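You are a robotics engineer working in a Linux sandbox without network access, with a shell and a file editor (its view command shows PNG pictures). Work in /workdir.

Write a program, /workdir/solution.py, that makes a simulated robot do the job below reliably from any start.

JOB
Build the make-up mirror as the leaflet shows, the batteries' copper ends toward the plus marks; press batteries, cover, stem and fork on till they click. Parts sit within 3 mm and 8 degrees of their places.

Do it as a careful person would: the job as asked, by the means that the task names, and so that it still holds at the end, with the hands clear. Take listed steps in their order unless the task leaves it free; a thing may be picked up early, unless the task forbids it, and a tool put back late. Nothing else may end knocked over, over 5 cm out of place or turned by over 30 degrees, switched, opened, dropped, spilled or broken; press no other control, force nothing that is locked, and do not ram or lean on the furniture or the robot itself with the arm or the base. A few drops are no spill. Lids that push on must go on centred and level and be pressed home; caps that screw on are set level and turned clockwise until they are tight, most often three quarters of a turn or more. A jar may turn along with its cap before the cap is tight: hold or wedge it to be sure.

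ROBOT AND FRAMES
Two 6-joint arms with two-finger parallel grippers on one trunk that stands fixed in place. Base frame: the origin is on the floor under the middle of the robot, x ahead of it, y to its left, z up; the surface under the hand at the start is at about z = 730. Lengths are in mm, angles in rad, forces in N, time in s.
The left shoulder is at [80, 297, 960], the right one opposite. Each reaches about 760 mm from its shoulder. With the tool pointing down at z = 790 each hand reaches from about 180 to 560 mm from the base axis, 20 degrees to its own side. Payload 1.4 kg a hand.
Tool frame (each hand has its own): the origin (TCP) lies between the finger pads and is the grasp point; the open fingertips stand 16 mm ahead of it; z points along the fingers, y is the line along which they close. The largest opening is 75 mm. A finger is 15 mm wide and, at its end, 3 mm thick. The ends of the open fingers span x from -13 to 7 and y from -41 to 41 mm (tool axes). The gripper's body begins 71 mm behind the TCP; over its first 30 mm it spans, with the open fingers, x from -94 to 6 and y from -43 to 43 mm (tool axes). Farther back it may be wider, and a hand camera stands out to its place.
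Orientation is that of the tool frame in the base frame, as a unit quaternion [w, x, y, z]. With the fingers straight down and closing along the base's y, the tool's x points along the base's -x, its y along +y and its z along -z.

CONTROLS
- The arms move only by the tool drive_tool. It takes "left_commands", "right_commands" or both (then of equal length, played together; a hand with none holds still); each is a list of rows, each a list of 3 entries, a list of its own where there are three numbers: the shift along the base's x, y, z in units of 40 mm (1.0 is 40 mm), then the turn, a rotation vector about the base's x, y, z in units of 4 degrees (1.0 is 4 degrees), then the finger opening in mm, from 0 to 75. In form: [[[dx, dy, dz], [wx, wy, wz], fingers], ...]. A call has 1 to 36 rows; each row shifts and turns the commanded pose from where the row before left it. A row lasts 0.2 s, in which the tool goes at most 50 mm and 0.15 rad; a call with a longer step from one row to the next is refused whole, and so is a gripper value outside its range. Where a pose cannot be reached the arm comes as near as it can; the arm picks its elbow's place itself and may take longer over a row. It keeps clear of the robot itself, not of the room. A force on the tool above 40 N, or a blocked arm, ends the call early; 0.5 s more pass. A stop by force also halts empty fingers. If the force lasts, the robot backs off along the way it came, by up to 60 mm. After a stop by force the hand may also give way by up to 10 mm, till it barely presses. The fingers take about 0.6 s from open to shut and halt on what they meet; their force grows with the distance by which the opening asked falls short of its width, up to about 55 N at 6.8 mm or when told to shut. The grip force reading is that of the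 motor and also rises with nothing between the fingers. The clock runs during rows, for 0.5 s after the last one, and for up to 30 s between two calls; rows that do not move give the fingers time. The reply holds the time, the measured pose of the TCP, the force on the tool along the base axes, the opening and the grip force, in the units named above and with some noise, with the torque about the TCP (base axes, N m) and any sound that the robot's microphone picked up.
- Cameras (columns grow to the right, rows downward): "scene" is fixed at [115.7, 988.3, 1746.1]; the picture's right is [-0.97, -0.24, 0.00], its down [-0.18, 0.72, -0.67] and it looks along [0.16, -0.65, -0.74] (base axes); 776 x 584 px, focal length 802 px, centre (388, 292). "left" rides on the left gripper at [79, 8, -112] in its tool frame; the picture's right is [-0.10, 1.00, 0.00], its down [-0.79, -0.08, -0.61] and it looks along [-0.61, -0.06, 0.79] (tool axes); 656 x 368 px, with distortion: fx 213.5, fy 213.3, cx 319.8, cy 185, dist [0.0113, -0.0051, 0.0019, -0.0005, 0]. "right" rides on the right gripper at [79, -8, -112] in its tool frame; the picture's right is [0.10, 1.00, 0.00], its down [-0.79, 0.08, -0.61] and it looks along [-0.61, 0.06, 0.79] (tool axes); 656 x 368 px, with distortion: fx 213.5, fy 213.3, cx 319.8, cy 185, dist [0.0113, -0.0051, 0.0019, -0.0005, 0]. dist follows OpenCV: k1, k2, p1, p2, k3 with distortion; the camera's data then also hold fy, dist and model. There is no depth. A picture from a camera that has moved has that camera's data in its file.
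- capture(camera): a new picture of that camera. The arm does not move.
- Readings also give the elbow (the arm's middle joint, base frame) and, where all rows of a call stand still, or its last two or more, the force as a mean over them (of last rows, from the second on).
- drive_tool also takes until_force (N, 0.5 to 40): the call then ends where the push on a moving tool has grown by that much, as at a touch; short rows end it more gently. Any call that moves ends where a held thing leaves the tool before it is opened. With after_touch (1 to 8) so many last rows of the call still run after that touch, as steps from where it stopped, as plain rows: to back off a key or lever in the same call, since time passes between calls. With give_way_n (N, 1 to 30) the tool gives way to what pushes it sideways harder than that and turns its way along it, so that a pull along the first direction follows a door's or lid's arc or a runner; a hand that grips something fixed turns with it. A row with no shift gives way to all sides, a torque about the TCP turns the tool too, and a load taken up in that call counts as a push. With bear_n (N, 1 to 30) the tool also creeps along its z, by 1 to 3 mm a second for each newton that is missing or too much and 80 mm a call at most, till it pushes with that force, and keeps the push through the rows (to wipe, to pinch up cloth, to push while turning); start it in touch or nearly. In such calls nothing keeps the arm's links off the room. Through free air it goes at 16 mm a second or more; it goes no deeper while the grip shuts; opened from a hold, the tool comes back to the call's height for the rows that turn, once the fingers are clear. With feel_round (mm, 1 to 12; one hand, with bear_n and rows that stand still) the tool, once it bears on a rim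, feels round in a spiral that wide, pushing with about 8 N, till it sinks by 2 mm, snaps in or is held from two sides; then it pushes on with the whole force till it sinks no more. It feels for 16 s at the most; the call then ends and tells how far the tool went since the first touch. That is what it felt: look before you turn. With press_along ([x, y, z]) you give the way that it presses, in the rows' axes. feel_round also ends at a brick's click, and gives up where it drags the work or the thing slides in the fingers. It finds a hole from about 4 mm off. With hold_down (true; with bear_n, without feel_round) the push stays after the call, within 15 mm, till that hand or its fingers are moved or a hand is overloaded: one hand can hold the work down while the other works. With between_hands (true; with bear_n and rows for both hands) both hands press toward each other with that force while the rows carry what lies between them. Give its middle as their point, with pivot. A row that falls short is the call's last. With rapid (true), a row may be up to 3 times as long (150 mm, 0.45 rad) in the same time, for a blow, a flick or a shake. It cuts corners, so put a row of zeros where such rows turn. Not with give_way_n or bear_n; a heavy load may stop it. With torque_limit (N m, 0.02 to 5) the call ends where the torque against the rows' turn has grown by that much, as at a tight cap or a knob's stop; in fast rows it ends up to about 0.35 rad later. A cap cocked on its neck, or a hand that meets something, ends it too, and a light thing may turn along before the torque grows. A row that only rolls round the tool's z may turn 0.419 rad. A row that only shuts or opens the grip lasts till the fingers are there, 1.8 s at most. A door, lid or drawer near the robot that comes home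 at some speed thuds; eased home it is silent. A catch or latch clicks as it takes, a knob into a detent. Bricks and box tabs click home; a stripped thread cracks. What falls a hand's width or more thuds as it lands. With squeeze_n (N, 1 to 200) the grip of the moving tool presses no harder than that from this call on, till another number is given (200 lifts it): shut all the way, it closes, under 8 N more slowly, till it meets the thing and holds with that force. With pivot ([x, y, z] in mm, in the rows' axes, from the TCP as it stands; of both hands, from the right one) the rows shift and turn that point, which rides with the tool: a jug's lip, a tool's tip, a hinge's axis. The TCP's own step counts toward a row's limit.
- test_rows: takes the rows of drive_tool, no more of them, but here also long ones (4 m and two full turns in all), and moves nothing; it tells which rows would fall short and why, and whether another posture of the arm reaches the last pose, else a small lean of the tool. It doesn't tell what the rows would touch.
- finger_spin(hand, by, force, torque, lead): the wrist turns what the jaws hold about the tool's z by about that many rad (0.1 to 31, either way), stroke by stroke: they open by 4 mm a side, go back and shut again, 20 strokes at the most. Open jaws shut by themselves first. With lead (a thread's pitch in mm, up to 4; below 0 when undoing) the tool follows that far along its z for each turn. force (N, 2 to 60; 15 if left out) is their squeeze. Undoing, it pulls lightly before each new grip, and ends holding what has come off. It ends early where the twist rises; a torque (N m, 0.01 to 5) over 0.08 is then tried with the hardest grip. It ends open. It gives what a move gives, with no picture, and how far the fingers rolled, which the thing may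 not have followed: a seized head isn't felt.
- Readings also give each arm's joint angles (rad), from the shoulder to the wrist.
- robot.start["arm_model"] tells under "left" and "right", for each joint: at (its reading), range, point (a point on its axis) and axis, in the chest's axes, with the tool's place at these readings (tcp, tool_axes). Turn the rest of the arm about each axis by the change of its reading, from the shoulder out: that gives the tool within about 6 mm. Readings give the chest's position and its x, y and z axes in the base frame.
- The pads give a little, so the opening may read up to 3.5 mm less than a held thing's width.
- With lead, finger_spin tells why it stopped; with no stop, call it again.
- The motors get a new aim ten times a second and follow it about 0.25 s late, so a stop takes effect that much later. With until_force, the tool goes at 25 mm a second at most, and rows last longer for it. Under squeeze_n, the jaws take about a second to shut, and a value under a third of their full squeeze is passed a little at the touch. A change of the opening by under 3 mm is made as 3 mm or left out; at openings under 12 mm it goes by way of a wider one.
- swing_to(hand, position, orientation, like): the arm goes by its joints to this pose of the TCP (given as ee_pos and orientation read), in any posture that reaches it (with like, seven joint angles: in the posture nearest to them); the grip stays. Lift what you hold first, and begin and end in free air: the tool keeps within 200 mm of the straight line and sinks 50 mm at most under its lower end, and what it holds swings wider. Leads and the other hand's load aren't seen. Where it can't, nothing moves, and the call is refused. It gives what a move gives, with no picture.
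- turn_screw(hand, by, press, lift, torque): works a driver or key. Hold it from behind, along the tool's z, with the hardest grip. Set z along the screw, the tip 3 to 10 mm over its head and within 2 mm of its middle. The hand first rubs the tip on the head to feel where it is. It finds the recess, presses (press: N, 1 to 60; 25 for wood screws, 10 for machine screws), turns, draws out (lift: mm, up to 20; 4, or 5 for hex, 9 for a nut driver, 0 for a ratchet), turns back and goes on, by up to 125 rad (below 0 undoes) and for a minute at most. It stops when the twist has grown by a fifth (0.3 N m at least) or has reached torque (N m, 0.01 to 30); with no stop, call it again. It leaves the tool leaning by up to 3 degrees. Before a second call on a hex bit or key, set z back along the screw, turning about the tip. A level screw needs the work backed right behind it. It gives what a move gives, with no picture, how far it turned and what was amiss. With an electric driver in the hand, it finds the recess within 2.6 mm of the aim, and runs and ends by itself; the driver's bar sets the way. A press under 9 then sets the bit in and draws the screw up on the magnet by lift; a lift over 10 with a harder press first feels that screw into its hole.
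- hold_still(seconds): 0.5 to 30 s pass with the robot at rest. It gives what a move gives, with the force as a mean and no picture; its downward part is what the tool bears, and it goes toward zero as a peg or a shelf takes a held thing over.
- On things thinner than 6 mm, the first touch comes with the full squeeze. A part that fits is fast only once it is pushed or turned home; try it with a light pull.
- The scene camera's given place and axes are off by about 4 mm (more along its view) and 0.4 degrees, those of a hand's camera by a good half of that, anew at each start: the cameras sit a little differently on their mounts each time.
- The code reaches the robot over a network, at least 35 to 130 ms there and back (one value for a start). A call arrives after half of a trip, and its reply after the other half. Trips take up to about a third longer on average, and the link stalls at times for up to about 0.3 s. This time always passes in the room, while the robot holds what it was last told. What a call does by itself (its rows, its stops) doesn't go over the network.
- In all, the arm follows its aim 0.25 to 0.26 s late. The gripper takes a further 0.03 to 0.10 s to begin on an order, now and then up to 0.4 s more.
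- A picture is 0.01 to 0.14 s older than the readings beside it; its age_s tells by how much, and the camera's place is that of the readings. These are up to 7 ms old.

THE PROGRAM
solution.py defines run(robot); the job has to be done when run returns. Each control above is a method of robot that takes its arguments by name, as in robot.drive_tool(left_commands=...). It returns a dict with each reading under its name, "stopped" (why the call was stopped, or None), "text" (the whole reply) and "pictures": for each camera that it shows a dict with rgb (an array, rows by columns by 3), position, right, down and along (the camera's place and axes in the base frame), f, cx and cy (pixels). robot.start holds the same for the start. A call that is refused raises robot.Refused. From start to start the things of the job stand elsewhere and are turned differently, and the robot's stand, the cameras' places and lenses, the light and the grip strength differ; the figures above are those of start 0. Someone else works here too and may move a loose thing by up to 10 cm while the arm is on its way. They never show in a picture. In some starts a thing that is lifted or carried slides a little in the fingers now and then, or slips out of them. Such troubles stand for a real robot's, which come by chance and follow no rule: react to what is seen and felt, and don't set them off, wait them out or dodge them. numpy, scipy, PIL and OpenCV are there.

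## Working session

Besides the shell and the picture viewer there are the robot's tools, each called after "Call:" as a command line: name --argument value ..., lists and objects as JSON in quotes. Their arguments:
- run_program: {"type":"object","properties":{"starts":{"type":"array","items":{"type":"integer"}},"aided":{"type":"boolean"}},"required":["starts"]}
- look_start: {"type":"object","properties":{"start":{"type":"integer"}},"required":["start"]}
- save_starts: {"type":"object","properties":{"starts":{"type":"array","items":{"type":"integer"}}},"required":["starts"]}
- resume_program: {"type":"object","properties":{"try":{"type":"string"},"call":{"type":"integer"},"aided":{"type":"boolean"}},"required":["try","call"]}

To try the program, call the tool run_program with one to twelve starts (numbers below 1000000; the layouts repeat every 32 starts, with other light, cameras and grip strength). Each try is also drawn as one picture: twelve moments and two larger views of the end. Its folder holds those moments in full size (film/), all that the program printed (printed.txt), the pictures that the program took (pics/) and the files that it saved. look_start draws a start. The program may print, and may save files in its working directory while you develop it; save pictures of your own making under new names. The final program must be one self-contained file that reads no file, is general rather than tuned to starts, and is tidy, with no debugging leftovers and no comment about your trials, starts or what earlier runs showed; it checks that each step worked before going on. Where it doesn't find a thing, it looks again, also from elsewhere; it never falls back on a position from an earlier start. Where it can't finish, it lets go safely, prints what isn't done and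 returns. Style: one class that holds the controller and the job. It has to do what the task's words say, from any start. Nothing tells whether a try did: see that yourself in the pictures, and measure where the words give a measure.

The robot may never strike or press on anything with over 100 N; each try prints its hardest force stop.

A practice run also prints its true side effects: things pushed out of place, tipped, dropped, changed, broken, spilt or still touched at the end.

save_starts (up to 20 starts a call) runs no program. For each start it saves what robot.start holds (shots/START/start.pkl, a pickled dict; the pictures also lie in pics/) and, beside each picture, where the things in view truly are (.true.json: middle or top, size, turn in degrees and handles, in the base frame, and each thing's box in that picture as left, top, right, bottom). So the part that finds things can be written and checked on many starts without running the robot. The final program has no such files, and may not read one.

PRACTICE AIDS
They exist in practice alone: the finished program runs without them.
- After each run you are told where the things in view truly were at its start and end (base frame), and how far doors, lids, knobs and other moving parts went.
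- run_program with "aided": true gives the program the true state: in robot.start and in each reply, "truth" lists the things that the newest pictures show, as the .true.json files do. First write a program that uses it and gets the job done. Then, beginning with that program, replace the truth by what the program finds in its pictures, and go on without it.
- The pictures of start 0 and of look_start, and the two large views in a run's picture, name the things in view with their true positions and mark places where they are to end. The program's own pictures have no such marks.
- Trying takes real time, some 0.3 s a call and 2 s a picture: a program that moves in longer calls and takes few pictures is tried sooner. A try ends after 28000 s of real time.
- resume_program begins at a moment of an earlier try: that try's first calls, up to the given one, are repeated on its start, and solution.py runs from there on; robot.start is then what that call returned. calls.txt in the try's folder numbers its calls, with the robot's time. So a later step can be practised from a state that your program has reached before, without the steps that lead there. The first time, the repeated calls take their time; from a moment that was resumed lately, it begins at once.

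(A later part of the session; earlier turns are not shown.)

```bash
cd /workdir && ls -la && cat build.sh && wc -l src/*.py
```

```text
total 184
drwxr-xr-x  9 agent agent  4096 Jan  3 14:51 .
drwxr-xr-x 22 root  root   4096 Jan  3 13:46 ..
drwxr-xr-x  2 agent agent  4096 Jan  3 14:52 __pycache__
-rw-r--r--  1 agent agent  2943 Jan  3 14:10 ba.py
-rwxr-xr-x  1 agent agent    52 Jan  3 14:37 build.sh
-rw-r--r--  1 agent agent  1354 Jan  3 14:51 dev.py
-rw-r--r--  1 agent agent  1310 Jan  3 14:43 dv.py
-rw-r--r--  1 agent agent  1525 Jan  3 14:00 kin.py
-rw-r--r--  1 agent agent   249 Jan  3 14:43 ld.py
-rw-r--r--  1 agent agent 45051 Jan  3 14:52 main.py
-rw-r--r--  1 agent agent  2616 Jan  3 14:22 models.py
-rw-r--r--  1 agent agent   606 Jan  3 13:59 mont.py
drwxr-xr-x  2 agent agent  4096 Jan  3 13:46 pics
-rw-r--r--  1 agent agent  2684 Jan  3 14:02 probe.py
drwxr-xr-x 50 agent agent  4096 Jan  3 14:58 runs
drwxr-xr-x 34 agent agent  4096 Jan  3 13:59 shots
-rw-r--r--  1 agent agent   191 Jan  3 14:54 solution.py
drwxr-xr-x  2 agent agent  4096 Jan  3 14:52 src
drwxr-xr-x  3 agent agent  4096 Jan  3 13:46 start0
-rw-r--r--  1 agent agent   688 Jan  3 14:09 t1.py
-rw-r--r--  1 agent agent  1057 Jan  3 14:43 t10.py
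-rw-r--r--  1 agent agent  1927 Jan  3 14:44 t11.py
-rw-r--r--  1 agent agent  2688 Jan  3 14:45 t12.py
-rw-r--r--  1 agent agent   686 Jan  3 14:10 t2.py
-rw-r--r--  1 agent agent   510 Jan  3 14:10 t3.py
-rw-r--r--  1 agent agent   362 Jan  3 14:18 t4.py
-rw-r--r--  1 agent agent   523 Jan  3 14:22 t5.py
-rw-r--r--  1 agent agent  1401 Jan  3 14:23 t6.py
-rw-r--r--  1 agent agent   327 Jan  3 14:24 t7.py
-rw-r--r--  1 agent agent   488 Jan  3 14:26 t8.py
-rw-r--r--  1 agent agent   936 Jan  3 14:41 t9.py
-rw-r--r--  1 agent agent   621 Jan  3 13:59 tab.py
drwxr-xr-x  2 agent agent  4096 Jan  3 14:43 v
-rw-r--r--  1 agent agent  7466 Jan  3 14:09 vis.py
#!/bin/sh
cd /workdir; cat src/[a-z]_*.py > main.py
  183 src/a_geo.py
  153 src/b_shapes.py
  229 src/c_vision.py
  215 src/d_motion.py
  119 src/e_look.py
  899 total
```

```bash
cd /workdir && cat src/a_geo.py src/b_shapes.py
```

```text
"""Builds the make-up mirror with two arms, guided by the cameras on the hands.

Lengths are in mm and angles in rad. A pose is a 4 x 4 matrix; most helpers also take stacks of them.
"""
from types import SimpleNamespace as Record

import cv2
import numpy as np
from scipy.spatial.transform import Rotation

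PI = np.pi
DEG = PI / 180
HANDS = ('left', 'right')
TABLE = 730.0
BOARD = 740.0


# ---------------------------------------------------------------- poses

def unit(v):
    return v / np.maximum(norm(v)[..., None], 1e-9)


def norm(v):
    return np.sqrt(np.sum(np.square(v), axis=-1))


def pose(R, p):
    R, p = np.asarray(R, float), np.asarray(p, float)
    T = np.zeros(np.broadcast_shapes(R.shape[:-2], p.shape[:-1]) + (4, 4))
    T[..., :3, :3], T[..., :3, 3], T[..., 3, 3] = R, p, 1
    return T


def inverse(T):
    R = np.swapaxes(T[..., :3, :3], -1, -2)
    return pose(R, -(R @ T[..., :3, 3:])[..., 0])


def shift(x=0.0, y=0.0, z=0.0):
    return pose(np.eye(3), np.stack(np.broadcast_arrays(x, y, z), -1))


def turn(axis, angle):
    """A turn about the x (0), y (1) or z (2) axis."""
    T = shift(np.zeros(np.shape(angle)))
    i, j = (axis + 1) % 3, (axis + 2) % 3
    T[..., i, i] = T[..., j, j] = np.cos(angle)
    T[..., j, i] = np.sin(angle)
    T[..., i, j] = -np.sin(angle)
    return T


def twist(d):
    """The pose for [shift, rotation vector]."""
    d = np.asarray(d, float)
    R = Rotation.from_rotvec(d[..., 3:].reshape(-1, 3)).as_matrix()
    return pose(R.reshape(d.shape[:-1] + (3, 3)), d[..., :3])


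def untwist(T):
    w = Rotation.from_matrix(T[..., :3, :3].reshape(-1, 3, 3)).as_rotvec()
    return np.concatenate([T[..., :3, 3], w.reshape(T.shape[:-2] + (3,))], -1)


def carry(T, points):
    """Points (n x 3) moved by a pose or by each of a stack of poses."""
    return points @ np.swapaxes(T[..., :3, :3], -1, -2) + T[..., None, :3, 3]


def grid(*axes):
    """All combinations of the given values, one flat array for each axis."""
    return [a.ravel() for a in np.meshgrid(*axes, indexing='ij')]


def steps(first, last, step):
    return np.arange(first, last + step / 2, step)


# ---------------------------------------------------------------- arms
# Joints: swing, shoulder, elbow, wrist pitch, wrist yaw, wrist roll; the same for both arms.

SHOULDER = {'left': (60.0, 300.0, 960.0), 'right': (60.0, -300.0, 960.0)}
LOWEST = np.array([-2.4, -1.2, 0.52, -1.44, -1.33, -1.96])
HIGHEST = np.array([2.4, 1.9, 2.85, 1.44, 1.33, 1.96])
SLACK = np.array([0.1, 0.1, 0.1, 0.08, 0.15, 0.09])
STIFFNESS = np.array([80e3, 80e3, 80e3, 10e3, 10e3, 10e3])
FRICTION = np.array([0.36, 1.3, 0.8, 0.7, 0.78, 0.58]) * DEG
BALANCE = np.array([-0.06, -0.05, -0.35, 0.18, 0.07, 0.04]) * DEG
GIVE = np.array([0.5, 0.06, 0.02, 0.015, 0.065, 0.04])
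SAG = np.array([0, 0.03, 0.01, 0.29, 0.42, 0]) * DEG / 1000
WEIGHTS = ((1, (0, 0, 132), 14.4), (2, (120, 0, 55), 9.6), (3, (20, 0, -60), 4.6), (4, (0, 0, -30), 3.9), (6, (-40, 0, -85), 7.8))
JOINT_AXES = (2, 1, 1, 1, 0, 2)
TOOL = shift(-44, 0, -166.3) @ turn(1, PI)


def other_hand(hand):
    return HANDS[hand == 'left']


def joints_from_reading(hand, angles):
    a = np.array(angles, float)[[0, 1, 3, 4, 5, 6]]
    side = 1 if hand == 'left' else -1
    return np.array([-side * a[0], a[1], a[2], a[3], side * (a[4] - PI / 2), side * a[5]])


def links(hand, q):
    """The frames of the six links and of the tool."""
    offsets = (SHOULDER[hand], (20, 0, 0), (0, 0, 264), (245, 0, 60), (0, 0, -74), (0, 0, 0))
    zeros = (0, 0, PI / 2, PI / 2, 0, 0)
    frames, T = [], np.eye(4)
    for k in range(6):
        T = T @ shift(*offsets[k]) @ turn(JOINT_AXES[k], q[..., k] - zeros[k])
        frames.append(T)
    return frames + [T @ TOOL]


def forward(hand, q):
    return links(hand, q)[-1]


def backward(hand, T):
    """The joint angles for a tool pose; a pose beyond reach gives an elbow angle out of range."""
    W = T @ inverse(TOOL)
    x, y, z = np.moveaxis(W[..., :3, 3] - SHOULDER[hand], -1, 0)
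    swing = np.arctan2(y, x)
    Q = turn(2, -swing) @ W
    pitch = np.arctan2(Q[..., 0, 2], Q[..., 2, 2])
    out, up = np.hypot(x, y) - 20 + 74 * np.sin(pitch), z + 74 * np.cos(pitch)
    upper, fore, crook = 264, np.hypot(245, 60), np.arctan2(60, 245)
    bend = np.arccos(np.clip((out ** 2 + up ** 2 - upper ** 2 - fore ** 2) / (2 * upper * fore), -1, 1))
    lean = np.arctan2(out, up) - np.arctan2(fore * np.sin(bend), upper + fore * np.cos(bend))
    return np.stack([swing, lean, bend + crook, pitch - lean - bend - crook + PI,
                     -np.arcsin(np.clip(Q[..., 1, 2], -1, 1)), np.arctan2(Q[..., 1, 0], Q[..., 1, 1])], -1)


def leeway(q):
    """How far the nearest joint is from its limit; negative beyond it."""
    return np.minimum(q - LOWEST, HIGHEST - q).min(-1)


def jacobian(hand, q, point):
    """How a point that rides with the tool shifts and turns with each joint (6 x 6)."""
    frames = links(hand, q)
    axes = np.array([frames[k][:3, JOINT_AXES[k]] for k in range(6)])
    return np.vstack([np.cross(axes, point - np.array([f[:3, 3] for f in frames[:6]])).T, axes.T])


def droop(hand, q):
    """How far each link hangs beyond its motor's angle under the arm's own weight."""
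    frames = links(hand, q)
    weights = [(k, carry(frames[k], np.array([at]))[0], np.array([0, 0, -load])) for k, at, load in WEIGHTS]
    return SAG * np.array([sum(np.cross(at - frames[j][:3, 3], force) @ frames[j][:3, JOINT_AXES[j]] for k, at, force in weights if k >= j)
                           for j in range(6)])


def hand_balls(hand, gap):
    """Balls [x, y, z, radius] in the tool's frame that stand for the hand; those of the fingers have no radius."""
    z = np.r_[steps(-4, 16, 4), steps(-60, -10, 10)]
    slanted = np.interp(z, [-45, -42, -35, -20, 0, 16], [-94, -75, -55, -34, -14, -3])
    outline = np.vstack([np.c_[7 + 0 * z, z], np.c_[slanted, z], np.c_[(7 + slanted) / 2, z],
                         [[-27, -13], [-41, -25], [-55, -35], [-80, -43], [-94, -45]]])
    thick = np.interp(outline[:, 1], [-50, -40, -20, 0, 16], [26, 21, 12, 5, 2.5])
    balls = [np.c_[outline[:, 0], s * (gap / 2 + t), outline[:, 1], 0 * thick] for s in (-1, 1) for t in (0 * thick, thick)]
    x, y = grid(steps(-86, -2, 14), steps(-35, 35, 14))
    balls.append(np.c_[x, y, 0 * x - 74, 0 * x + 10])
    side = 8 if hand == 'left' else -8
    balls.append([[-44, 0, z, 31] for z in (-100, -125, -150, -175)] + [[-80, 0, -95, 18], [87, side, -121, 18]]
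                 + [[x, side * x / 87, -121, 9] for x in (-5, 10, 25, 40, 55, 70)])
    return np.vstack(balls)


ARM_BALLS = {1: np.array([[0, 0, z, 48] for z in (60, 130, 200, 264)], float),
             2: np.array([[35, 0, 55, 52]] + [[x, 0, 60, 42] for x in (90, 130, 170, 210, 245)], float),
             3: np.array([[0, 0, -35, 38], [0, 0, -74, 38], [45, 0, -74, 35], [70, 0, -74, 38]], float)}


def arm_balls(hand, q, on_tool):
    """Centres and radii of the balls of an arm in the postures q, with those that ride on its tool."""
    frames = links(hand, q)
    groups = [(frames[k], b) for k, b in ARM_BALLS.items()] + [(frames[-1], on_tool)]
    return np.concatenate([carry(T, b[:, :3]) for T, b in groups], -2), np.concatenate([b[:, 3] for _, b in groups])


# ---------------------------------------------------------------- shapes
# A shape is a list of convex solids and a table of short bits of edge. The columns of the table are:
# place, direction, the normals of the two faces that meet there, material, length.

PLAIN, PINK, BLUE, WHITE, BRASS, GREEN, COPPER, STEEL, INK = range(9)


def edge_bits(starts, ends, first, second, material, step):
    rows = [np.zeros((0, 14))]
    for a, b, m, n in zip(starts, ends, first, second):
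        length = norm(b - a)
        count = max(1, round(length / step))
        if length > 0.3:
            rows += [np.r_[a + (b - a) * u, (b - a) / length, m, n, material, length / count] for u in (np.arange(count) + 0.5) / count]
    return np.vstack(rows)


def loft(low, high, material=PLAIN, edges='lhs', step=2.5):
    """The convex solid between two rings of corners; edges names those that show: low, high, sides."""
    next_low, next_high = np.roll(low, -1, 0), np.roll(high, -1, 0)
    sides = unit(np.cross(next_high - low, high - next_low))
    bottom, top = (s * unit(np.cross(a - a[0], b - a[0]).sum(0)) + 0 * sides
                   for s, a, b in ((-1, low, next_low), (1, high, next_high)))
    corners, normals = np.vstack([low, high]), np.vstack([sides, bottom[:1], top[:1]])
    kinds = {'l': (low, next_low, sides, bottom), 'h': (high, next_high, sides, top), 's': (low, high, np.roll(sides, 1, 0), sides)}
    bits = [np.zeros((0, 14))] + [edge_bits(*kinds[k], material, step) for k in edges]
    return Record(solids=[(np.c_[normals, (corners @ normals.T).max(0)], corners)], bits=np.vstack(bits))


def outline(corners, material=PLAIN, normal=(0, 0, 1), step=2.5):
    """A closed line that shows on a face."""
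    normals = np.array(normal, float) + 0 * corners
    return Record(solids=[], bits=edge_bits(corners, np.roll(corners, -1, 0), normals, normals, material, step))


def circle(radius, z, count=32):
    a = (np.arange(count) + 0.5) * 2 * PI / count
    return np.c_[radius * np.cos(a), radius * np.sin(a), z + 0 * a]


def oblong(x, y, z):
    (x0, x1), (y0, y1) = (sorted(v) if np.ndim(v) else (-v, v) for v in (x, y))
    return np.array([[x0, y0, z], [x1, y0, z], [x1, y1, z], [x0, y1, z]], float)


def box(x, y, z, *look, **more):
    """Each of x, y and z is a range, or the half of one about zero."""
    z0, z1 = z if np.ndim(z) else (-z, z)
    return loft(oblong(x, y, z0), oblong(x, y, z1), *look, **more)


def cone(r0, z0, r1, z1, *look, count=32, **more):
    return loft(circle(r0, z0, count), circle(r1, z1, count), *look, **more)


def placed(T, shape):
    R = T[:3, :3]
    bits = shape.bits.copy()
    bits[:, :12] = (bits[:, :12].reshape(-1, 3) @ R.T).reshape(-1, 12)
    bits[:, :3] += T[:3, 3]
    solids = [(np.c_[p[:, :3] @ R.T, p[:, 3] + p[:, :3] @ R.T @ T[:3, 3]], carry(T, c)) for p, c in shape.solids]
    return Record(solids=solids, bits=bits)


def joined(*shapes):
    solids = [s for shape in shapes for s in shape.solids]
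    corners = np.vstack([c for _, c in solids])
    return Record(solids=solids, bits=np.vstack([s.bits for s in shapes]), planes=np.vstack([p for p, _ in solids]),
                  firsts=np.cumsum([0] + [len(p) for p, _ in solids[:-1]]), corners=corners, low=corners.min(0), high=corners.max(0))


def distance(shape, points):
    """A lower bound of the distance from the shape; negative inside it."""
    return np.maximum.reduceat(points @ shape.planes[:, :3].T - shape.planes[:, 3], shape.firsts, -1).min(-1)


def screened(shape, points, eye, grow):
    """Which of the points the shape, grown by so much, hides from the eye."""
    height = points @ shape.planes[:, :3].T - shape.planes[:, 3] - grow
    rise = (eye - points) @ shape.planes[:, :3].T
    rise[np.abs(rise) < 1e-9] = 1e-9
    crossing = -height / rise
    enter = np.maximum.reduceat(np.where(rise < 0, crossing, 0), shape.firsts, -1)
    leave = np.minimum.reduceat(np.where(rise > 0, crossing, 1), shape.firsts, -1)
    return (np.maximum(enter, 0) < np.minimum(leave, 1)).any(-1)


def peg_shape(z):
    return [box(6, 6, (z, z + 13.5), STEEL, step=1.5), loft(oblong(6, 6, z + 13.5), oblong(4.5, 4.5, z + 15), STEEL, 'h', 1.5)]


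def base_shape():
    """x runs from the batteries to the ring for the dish."""
    def rim(z):
        return np.vstack([circle(22, z)[8 * k:8 * k + 8] + (83 * sx, 33 * sy, 0) for k, (sx, sy) in enumerate([(1, 1), (-1, 1), (-1, -1), (1, -1)])])
    pieces = [loft(rim(0), rim(22), PINK), *peg_shape(22)]
    pieces += [placed(shift(64), outline(circle(r, 28))) for r in (24.5, 27.5)]
    cross = np.vstack([carry(turn(2, k * PI / 2), np.array([[5, -1.2, 22], [5, 1.2, 22], [1.2, 1.2, 22]])) for k in range(4)])
    for s in (-1, 1):
        pieces += [placed(shift(-42, 37 * s), outline(cross, INK, step=1.5)), placed(shift(-86, 37 * s), outline(oblong(5, 1.2, 22), INK, step=1.5)),
                   box((-64 + 26 * s, -64 + 30 * s), 24, (22, 36))]
        for y in (-13, 13):
            cradle = [box(3, 7.4, (22, 26), PLAIN, 'h')] + [box(3, (7.4 * t, 10.4 * t), (22, 33.5), PLAIN, 'hs') for t in (-1, 1)]
            pieces += [placed(shift(-64 + 17 * s, y), piece) for piece in cradle]
    return joined(*pieces)


def fork_shape():
    pieces = [cone(13, 0, 13, 19, BRASS), box(72, 9, (19, 27), BRASS), outline(oblong(6.5, 6.5, 0), PLAIN, (0, 0, -1), 1.5)]
    for s in (-1, 1):
        pieces += [box((62 * s, 72 * s), 9, (27, 80), BRASS, 's')] + [box((62 * s, 72 * s), (4.5 * t, 9 * t), (80, 99), BRASS, 'hs') for t in (-1, 1)]
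    return joined(*pieces)


def mirror_shape():
    disc = [cone(56, -7, 56, 7, PINK, count=64)] + [outline(circle(46, 7 * s, 64), PLAIN, (0, 0, s)) for s in (-1, 1)]
    pins = [b for s in (-1, 1) for b in (box((55 * s, 61 * s), 6.5, 6.5, PINK), box((61 * s, 71 * s), 4, 4, STEEL))]
    return joined(*[placed(turn(0, PI / 2), piece) for piece in disc], *pins)


def finger_shape(gap):
    """Both fingers and the body behind them, in the tool's frame."""
    levels = [oblong((x, 7), (0, t), z) for z, x, t in ((-62, -94, 26), (-42, -75, 22), (-20, -34, 12), (0, -14, 5), (16, -3, 2.5))]
    pieces = [loft(a, b, edges='') for a, b in zip(levels, levels[1:])]
    return joined(*[placed(shift(0, gap / 2), p) for p in pieces], *[placed(np.diag([1, -1, 1, 1]) @ shift(0, gap / 2), p) for p in pieces],
                  box((-94, 6), 43, (-105, -62), edges=''))


SHAPES = {
    'board': joined(box(328, 148, (-10, 0), BLUE, 'h', 6)),
    'base': base_shape(),
    'battery': joined(*[placed(turn(1, PI / 2), piece) for piece in (cone(7, -25, 7, 10, GREEN, count=24), cone(7, 10, 7, 24, COPPER, 'hs', count=24))]),
    'cover': joined(box(33.5, 27.5, (0, 24), WHITE)),
    'dish': joined(cone(23.5, 0, 28.5, 24, WHITE), outline(circle(25.5, 24))),
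    'stem': joined(cone(15, 0, 15, 18.3, BRASS), cone(15, 18.3, 9, 26, BRASS, 'hs'), cone(9, 26, 9, 78, BRASS, 's'), cone(9, 78, 13, 82, BRASS, 'ls'),
                   cone(13, 82, 13, 84, BRASS), *peg_shape(84), outline(oblong(6.5, 6.5, 0), PLAIN, (0, 0, -1), 1.5)),
    'fork': fork_shape(),
    'mirror': mirror_shape(),
    'rack': joined(*[box((62 * s, 72 * s), 9, (0, 62)) for s in (-1, 1)]),
    'leaflet': joined(loft(oblong(210, 96, 0), oblong(210, (44, 52), 265), WHITE)),
    'stand': joined(box((-110, 165), 470, (780, 846), edges=''), box((-70, 30), 50, (846, 1800), edges='')),
    'unknown': joined(box((150, 1200), 900, (700, 860), edges=''), loft(oblong((520, 1200), 900, 730), oblong((670, 1200), 900, 1000), edges='')),
}
SCREENING = ('base', 'battery', 'cover', 'dish', 'stem', 'fork', 'mirror', 'rack', 'stand')


def surface_balls(kind, T):
    """Points spread over the edges of a part that has the pose T, as balls with no radius."""
    points = SHAPES[kind].bits[:, :3]
    points = points[np.unique(np.floor(points / 9), axis=0, return_index=True)[1]]
    return np.c_[carry(T, points), np.zeros(len(points))]
```

```bash
cd /workdir && cat src/c_vision.py
```

```text
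# ---------------------------------------------------------------- pictures
# A view holds a picture, its lens, the camera's pose in the room and, as screens, the shapes that block its sight.

def ramp(x, zero, one):
    return np.clip((x - zero) / (one - zero), 0, 1)


def material_maps(image):
    """How much each pixel looks like each material."""
    r, g, b = np.moveaxis(image, -1, 0)
    total = r + g + b
    warm, green = (r - b) / (total + 0.1), (g - (r + b) / 2) / (total + 0.1)
    lit = ramp(total, 0.45, 0.9)
    blue = ramp(warm, -0.02, -0.09) * ramp(green, 0.08, 0.04)
    wood = ramp(warm, 0.07, 0.13) * ramp(green, -0.025, -0.005)
    maps = {BLUE: blue, PINK: (1 - blue) * (1 - wood) * lit, WHITE: ramp(np.abs(warm), 0.09, 0.04) * ramp(total, 0.9, 1.4),
            BRASS: ramp(warm, 0.2, 0.28), GREEN: ramp(green, 0.05, 0.12) * ramp(warm, 0.1, 0.03), COPPER: ramp(warm, 0.15, 0.25) * ramp(green, 0.0, -0.03)}
    return {material: m.astype(np.float32) for material, m in maps.items()}


def make_view(picture, camera):
    image = cv2.GaussianBlur(np.asarray(picture['rgb'], np.float32) / 255, (0, 0), 0.6)
    return Record(image=image, maps=material_maps(image), camera=camera, screens=[], balls=np.zeros((0, 4)), dist=picture['dist'],
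                  focal=np.array([picture['f'], picture['fy']]), centre=np.array([picture['cx'], picture['cy']]))


def project(view, points):
    """Pixels of points that are given in the camera's frame."""
    x, y = np.moveaxis(points[..., :2] / np.maximum(points[..., 2:], 1e-3), -1, 0)
    k1, k2, p1, p2, k3 = view.dist
    r = np.minimum(x * x + y * y, 4.0)
    gain = 1 + r * (k1 + r * (k2 + r * k3))
    bent = np.stack([x * gain + 2 * p1 * x * y + p2 * (r + 2 * x * x), y * gain + p1 * (r + 2 * y * y) + 2 * p2 * x * y], -1)
    return bent * view.focal + view.centre


def in_picture(view, points, border=3):
    pixels = project(view, points)
    return (points[..., 2] > 20) & ((pixels > border) & (pixels < np.array(view.image.shape[1::-1]) - 1 - border)).all(-1)


def sample(image, pixels):
    pixels = pixels.astype(np.float32)
    return cv2.remap(image, pixels[..., 0], pixels[..., 1], cv2.INTER_LINEAR, borderMode=cv2.BORDER_REPLICATE)


def unscreened(view, points, but=None):
    """Which points, given in the camera's frame, no screen of the view hides; that named by but is left out."""
    centres = carry(inverse(view.camera), view.balls[:, :3])
    along = np.clip(unit(points) @ centres.T, 0, norm(points)[:, None])
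    free = (norm(along[..., None] * unit(points)[:, None] - centres) > view.balls[:, 3]).all(1)
    for name, shape, T, grow in view.screens:
        if name != but and free.any():
            back = inverse(T) @ view.camera
            local = carry(back, points[free])
            middle, rays = (shape.low + shape.high) / 2 - back[:3, 3], unit(local - back[:3, 3])
            near = norm(np.cross(rays, middle)) < norm(shape.high - shape.low) / 2 + grow
            free[np.flatnonzero(free)[near]] = ~screened(shape, local[near], back[:3, 3], grow)
    return free


def visible_bits(view, name, shape, M):
    """The bits of edge that show when the shape has the pose M in the camera's frame, about one for every two pixels."""
    eye = inverse(M)[:3, 3]
    bits = shape.bits
    rays = unit(eye - bits[:, :3])
    a, b = (rays * bits[:, 6:9]).sum(1), (rays * bits[:, 9:12]).sum(1)
    bend = (bits[:, 6:9] * bits[:, 9:12]).sum(1)
    rim = a * b < 0
    i = np.flatnonzero(rim | (((bend < 0.85) | (bend > 0.99999)) & (a > 0) & (b > 0)))
    i = i[in_picture(view, carry(M, bits[i, :3]))]
    points = carry(M, bits[i, :3])
    pixels = project(view, points)
    along = (project(view, points + 0.1 * bits[i, 3:6] @ M[:3, :3].T) - pixels) * 10
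    run = np.cumsum(np.minimum(norm(along) * bits[i, 13], 6))
    keep = np.flatnonzero(np.diff(run // 2, prepend=0) > 0)
    length = np.diff(run[keep], prepend=0)
    free = ~screened(shape, bits[i[keep], :3], eye, -0.25)
    free[free] = unscreened(view, points[keep[free]], name)
    keep, i = keep[free], i[keep[free]]
    across = unit(along[keep])[:, ::-1] * (1, -1)
    normal = unit(np.abs(b[i])[:, None] * bits[i, 6:9] + np.abs(a[i])[:, None] * bits[i, 9:12])
    outward = project(view, points[keep] + 0.1 * normal @ M[:3, :3].T) - pixels[keep]
    across *= np.where((across * outward).sum(1) < 0, -1, 1)[:, None]
    return Record(local=bits[i, :3], points=points[keep], pixels=pixels[keep], across=across, rim=rim[i],
                  material=bits[i, 12].astype(int), length=length[free])


def edge_evidence(view, seen, offsets):
    """For each bit and each offset across it: the colour step there, and how well it fits the bit, from 0 to 1."""
    pitch = offsets[1] - offsets[0]
    near, far = max(1, round(1 / pitch)), max(1, round(2.5 / pitch))
    wide = offsets[0] + pitch * np.arange(-far, len(offsets) + far)
    pixels = seen.pixels[:, None] + wide[:, None] * seen.across[:, None]
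    beside = seen.across[:, None, ::-1] * (1, -1)
    colours = sum(sample(view.image, pixels + k * beside) for k in (-1, 0, 1)) / 3

    def rise(profile, span):
        return profile[:, far + span:len(wide) - far + span] - profile[:, far - span:len(wide) - far - span]

    step = norm(rise(colours, near))
    strength = 1 - np.exp(-np.maximum(step - 0.02, 0) / 0.15)
    fit = 0.45 * strength
    for material, likeness in view.maps.items():
        mine = seen.rim & (seen.material == material)
        if mine.any():
            fit[mine] = strength[mine] * np.maximum(0.35 - 0.65 * rise(sample(likeness, pixels[mine]), far), 0)
    return step, fit


def gather(terms, D, reach, pitch):
    """Stacks the evidence of all terms about the pose D, with how each bit moves across itself as D is twisted."""
    offsets = steps(-reach, reach, pitch)
    rows = []
    for view, name, shape, before, after in terms:
        seen = visible_bits(view, name, shape, before @ D @ after)
        if len(seen.local):
            pull = np.stack([((project(view, seen.points + 0.1 * axis) - seen.pixels) * seen.across).sum(1) * 10
                             for axis in (before @ D)[:3, :3].T], 1)
            rows.append((np.c_[pull, np.cross(carry(after, seen.local), pull)], np.minimum(seen.length, 3) / 3, seen.rim,
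                         *edge_evidence(view, seen, offsets)))
    if not rows:
        return None
    J, weight, rim, step, fit = (np.concatenate(column) for column in zip(*rows))
    return Record(J=J, weight=weight, rim=rim, step=step, fit=fit, offsets=offsets)


def search(found, prior, gone, random):
    """The twist that best lays the bits on the evidence, found by breeding random tries."""
    pick = random.permutation(len(found.J))[:350]
    J, weight = found.J[pick], found.weight[pick] * min(1.0, 60 / found.weight[pick].sum())
    pitch, reach = found.offsets[1] - found.offsets[0], found.offsets[-1]
    moved = (J.T * weight) @ J / weight.sum()
    best = np.zeros((1, 6))
    for spread, brood, keep in ((0.4, 1200, 40), (0.2, 20, 30), (0.1, 20, 16), (0.05, 25, 8), (0.025, 30, 1)):
        blur = max(0.4 * spread * reach / pitch, 0.6)
        table = cv2.GaussianBlur(cv2.dilate(found.fit[pick], np.ones((1, int(blur) * 2 + 1))), (0, 1), blur)
        table = np.pad(table, ((0, 0), (1, 1)), constant_values=table.mean()) * weight[:, None]
        root = np.linalg.cholesky(np.linalg.inv(3 * moved / (spread * reach) ** 2 + prior * (0.4 / spread)))
        tries = np.vstack([best, np.repeat(best, brood, 0) + random.normal(size=(len(best) * brood, 6)) @ root.T])
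        columns = np.clip(np.rint((tries @ J.T + reach) / pitch).astype(int) + 1, 0, table.shape[1] - 1)
        score = table[np.arange(len(J)), columns].sum(1) - 0.5 * (((tries + gone) @ prior) * (tries + gone)).sum(1)
        best = tries[np.argsort(-score)[:keep]]
    return best[0]


def polish(found, prior, gone):
    """The twist that draws the bits onto their nearest fitting colour steps, and the information that these give."""
    a, b, c = found.step[:, :-2], found.step[:, 1:-1], found.step[:, 2:]
    peak = (b >= a) & (b > c)
    reach, pitch = found.offsets[-1], found.offsets[1] - found.offsets[0]
    at = np.where(peak, found.offsets[1:-1] + pitch * 0.5 * (a - c) / np.minimum(a - 2 * b + c, -1e-6), 0)
    merit = peak * found.fit[:, 1:-1]
    choice = np.arange(len(at)), (merit * np.exp(-(at / reach) ** 2 * 1.5)).argmax(1)
    at, d = at[choice], np.zeros(6)
    for scale in (reach / 2, reach / 4, 0.5, 0.5):
        weight = found.weight * merit[choice] / (1 + ((at - found.J @ d) / scale) ** 2)
        information = (found.J.T * weight) @ found.J
        d = np.linalg.solve(information + prior, found.J.T @ (weight * at) - prior @ gone)
    hits = merit[choice] * np.exp(-0.5 * ((at - found.J @ d) / 0.7) ** 2)
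    return d, information, hits


def register(terms, spread, random):
    """Fits one pose D to the pictures, given that it lies about so far (6 values or a covariance) from none.

    A term (view, name, shape, before, after) says that the shape shows at before @ D @ after in the view's camera.
    The result's score is the mean fit of the outline, from 0 to 1, and its support the count of bits that were seen."""
    cover = np.diag(np.square(spread)) if np.ndim(spread) == 1 else spread
    prior, D = np.linalg.inv(cover), np.eye(4)
    nothing = Record(pose=D, score=0.0, support=0.0, information=np.zeros((6, 6)))
    found = gather(terms, D, 1, 1)
    if found is None:
        return nothing
    reach = np.clip(2.8 * np.sqrt(np.percentile(((found.J @ cover) * found.J).sum(1), 80)), 4, 60)
    while reach >= 4 and found is not None:
        D = D @ twist(search(gather(terms, D, round(reach), 1.0), prior, untwist(D), random))
        found, reach = gather(terms, D, 1, 1), reach / 3
    for reach in (3, 2, 2):
        found = gather(terms, D, reach, 0.5)
        if found is None:
            return nothing
        d, information, hits = polish(found, prior, untwist(D))
        D = D @ twist(d)
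    worth = found.weight * np.where(found.rim, 1, 0.45)
    return Record(pose=D, score=(hits * found.weight).sum() / worth.sum(), support=found.weight.sum(), information=information)


# ---------------------------------------------------------------- finding things

def plan(views, maps, frame, xs, ys, z):
    """Each view's maps as they lie on the level z of a frame; where a view is blocked they are not a number."""
    points = np.stack(np.broadcast_arrays(xs[None], ys[:, None], z), -1)
    layers = []
    for view in views:
        local = carry(inverse(view.camera) @ frame, points)
        pixels = project(view, local)
        free = in_picture(view, local) & (sample(open_sight(view), pixels) > 0.5)
        layers.append(np.where(free[..., None], np.stack([sample(m, pixels) for m in maps(view)], -1), np.nan))
    return np.array(layers)


def open_sight(view):
    """1 where the picture is not covered by the hand that carries the camera, else 0."""
    mask = np.ones(view.image.shape[:2], np.float32)
    for _, corners in finger_shape(view.gaps[view.hand]).solids:
        pixels = np.clip(project(view, carry(inverse(view.camera) @ view.tools[view.hand], corners)), -2000, 2000)
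        cv2.fillConvexPoly(mask, cv2.convexHull(pixels.astype(np.int32)), 0)
    return cv2.erode(mask, np.ones((9, 9)))


def stamp(polygons, angle, pitch, size):
    """A picture of polygons that are turned by the angle about its middle."""
    picture = np.zeros((2 * size + 1, 2 * size + 1), np.uint8)
    for corners in polygons:
        turned = corners[:, :2] @ turn(2, angle)[:2, :2].T / pitch + size
        cv2.fillConvexPoly(picture, cv2.convexHull(np.rint(turned * 16).astype(np.int32)), 255, cv2.LINE_AA, 4)
    return picture.astype(np.float32) / 255


def find_board(views):
    xs, ys = steps(0, 900, 8), steps(-700, 700, 8)
    blue = np.nan_to_num(plan(views, lambda v: [v.maps[BLUE] - 0.3], np.eye(4), xs, ys, BOARD)).sum(0)[..., 0].astype(np.float32)
    angles = steps(-130, -50, 2) * DEG
    scores = np.array([cv2.filter2D(blue, -1, stamp([SHAPES['board'].corners], a, 8, 48), borderType=cv2.BORDER_CONSTANT) for a in angles])
    k, row, column = np.unravel_index(scores.argmax(), scores.shape)
    return shift(xs[column], ys[row], BOARD) @ turn(2, angles[k])
```

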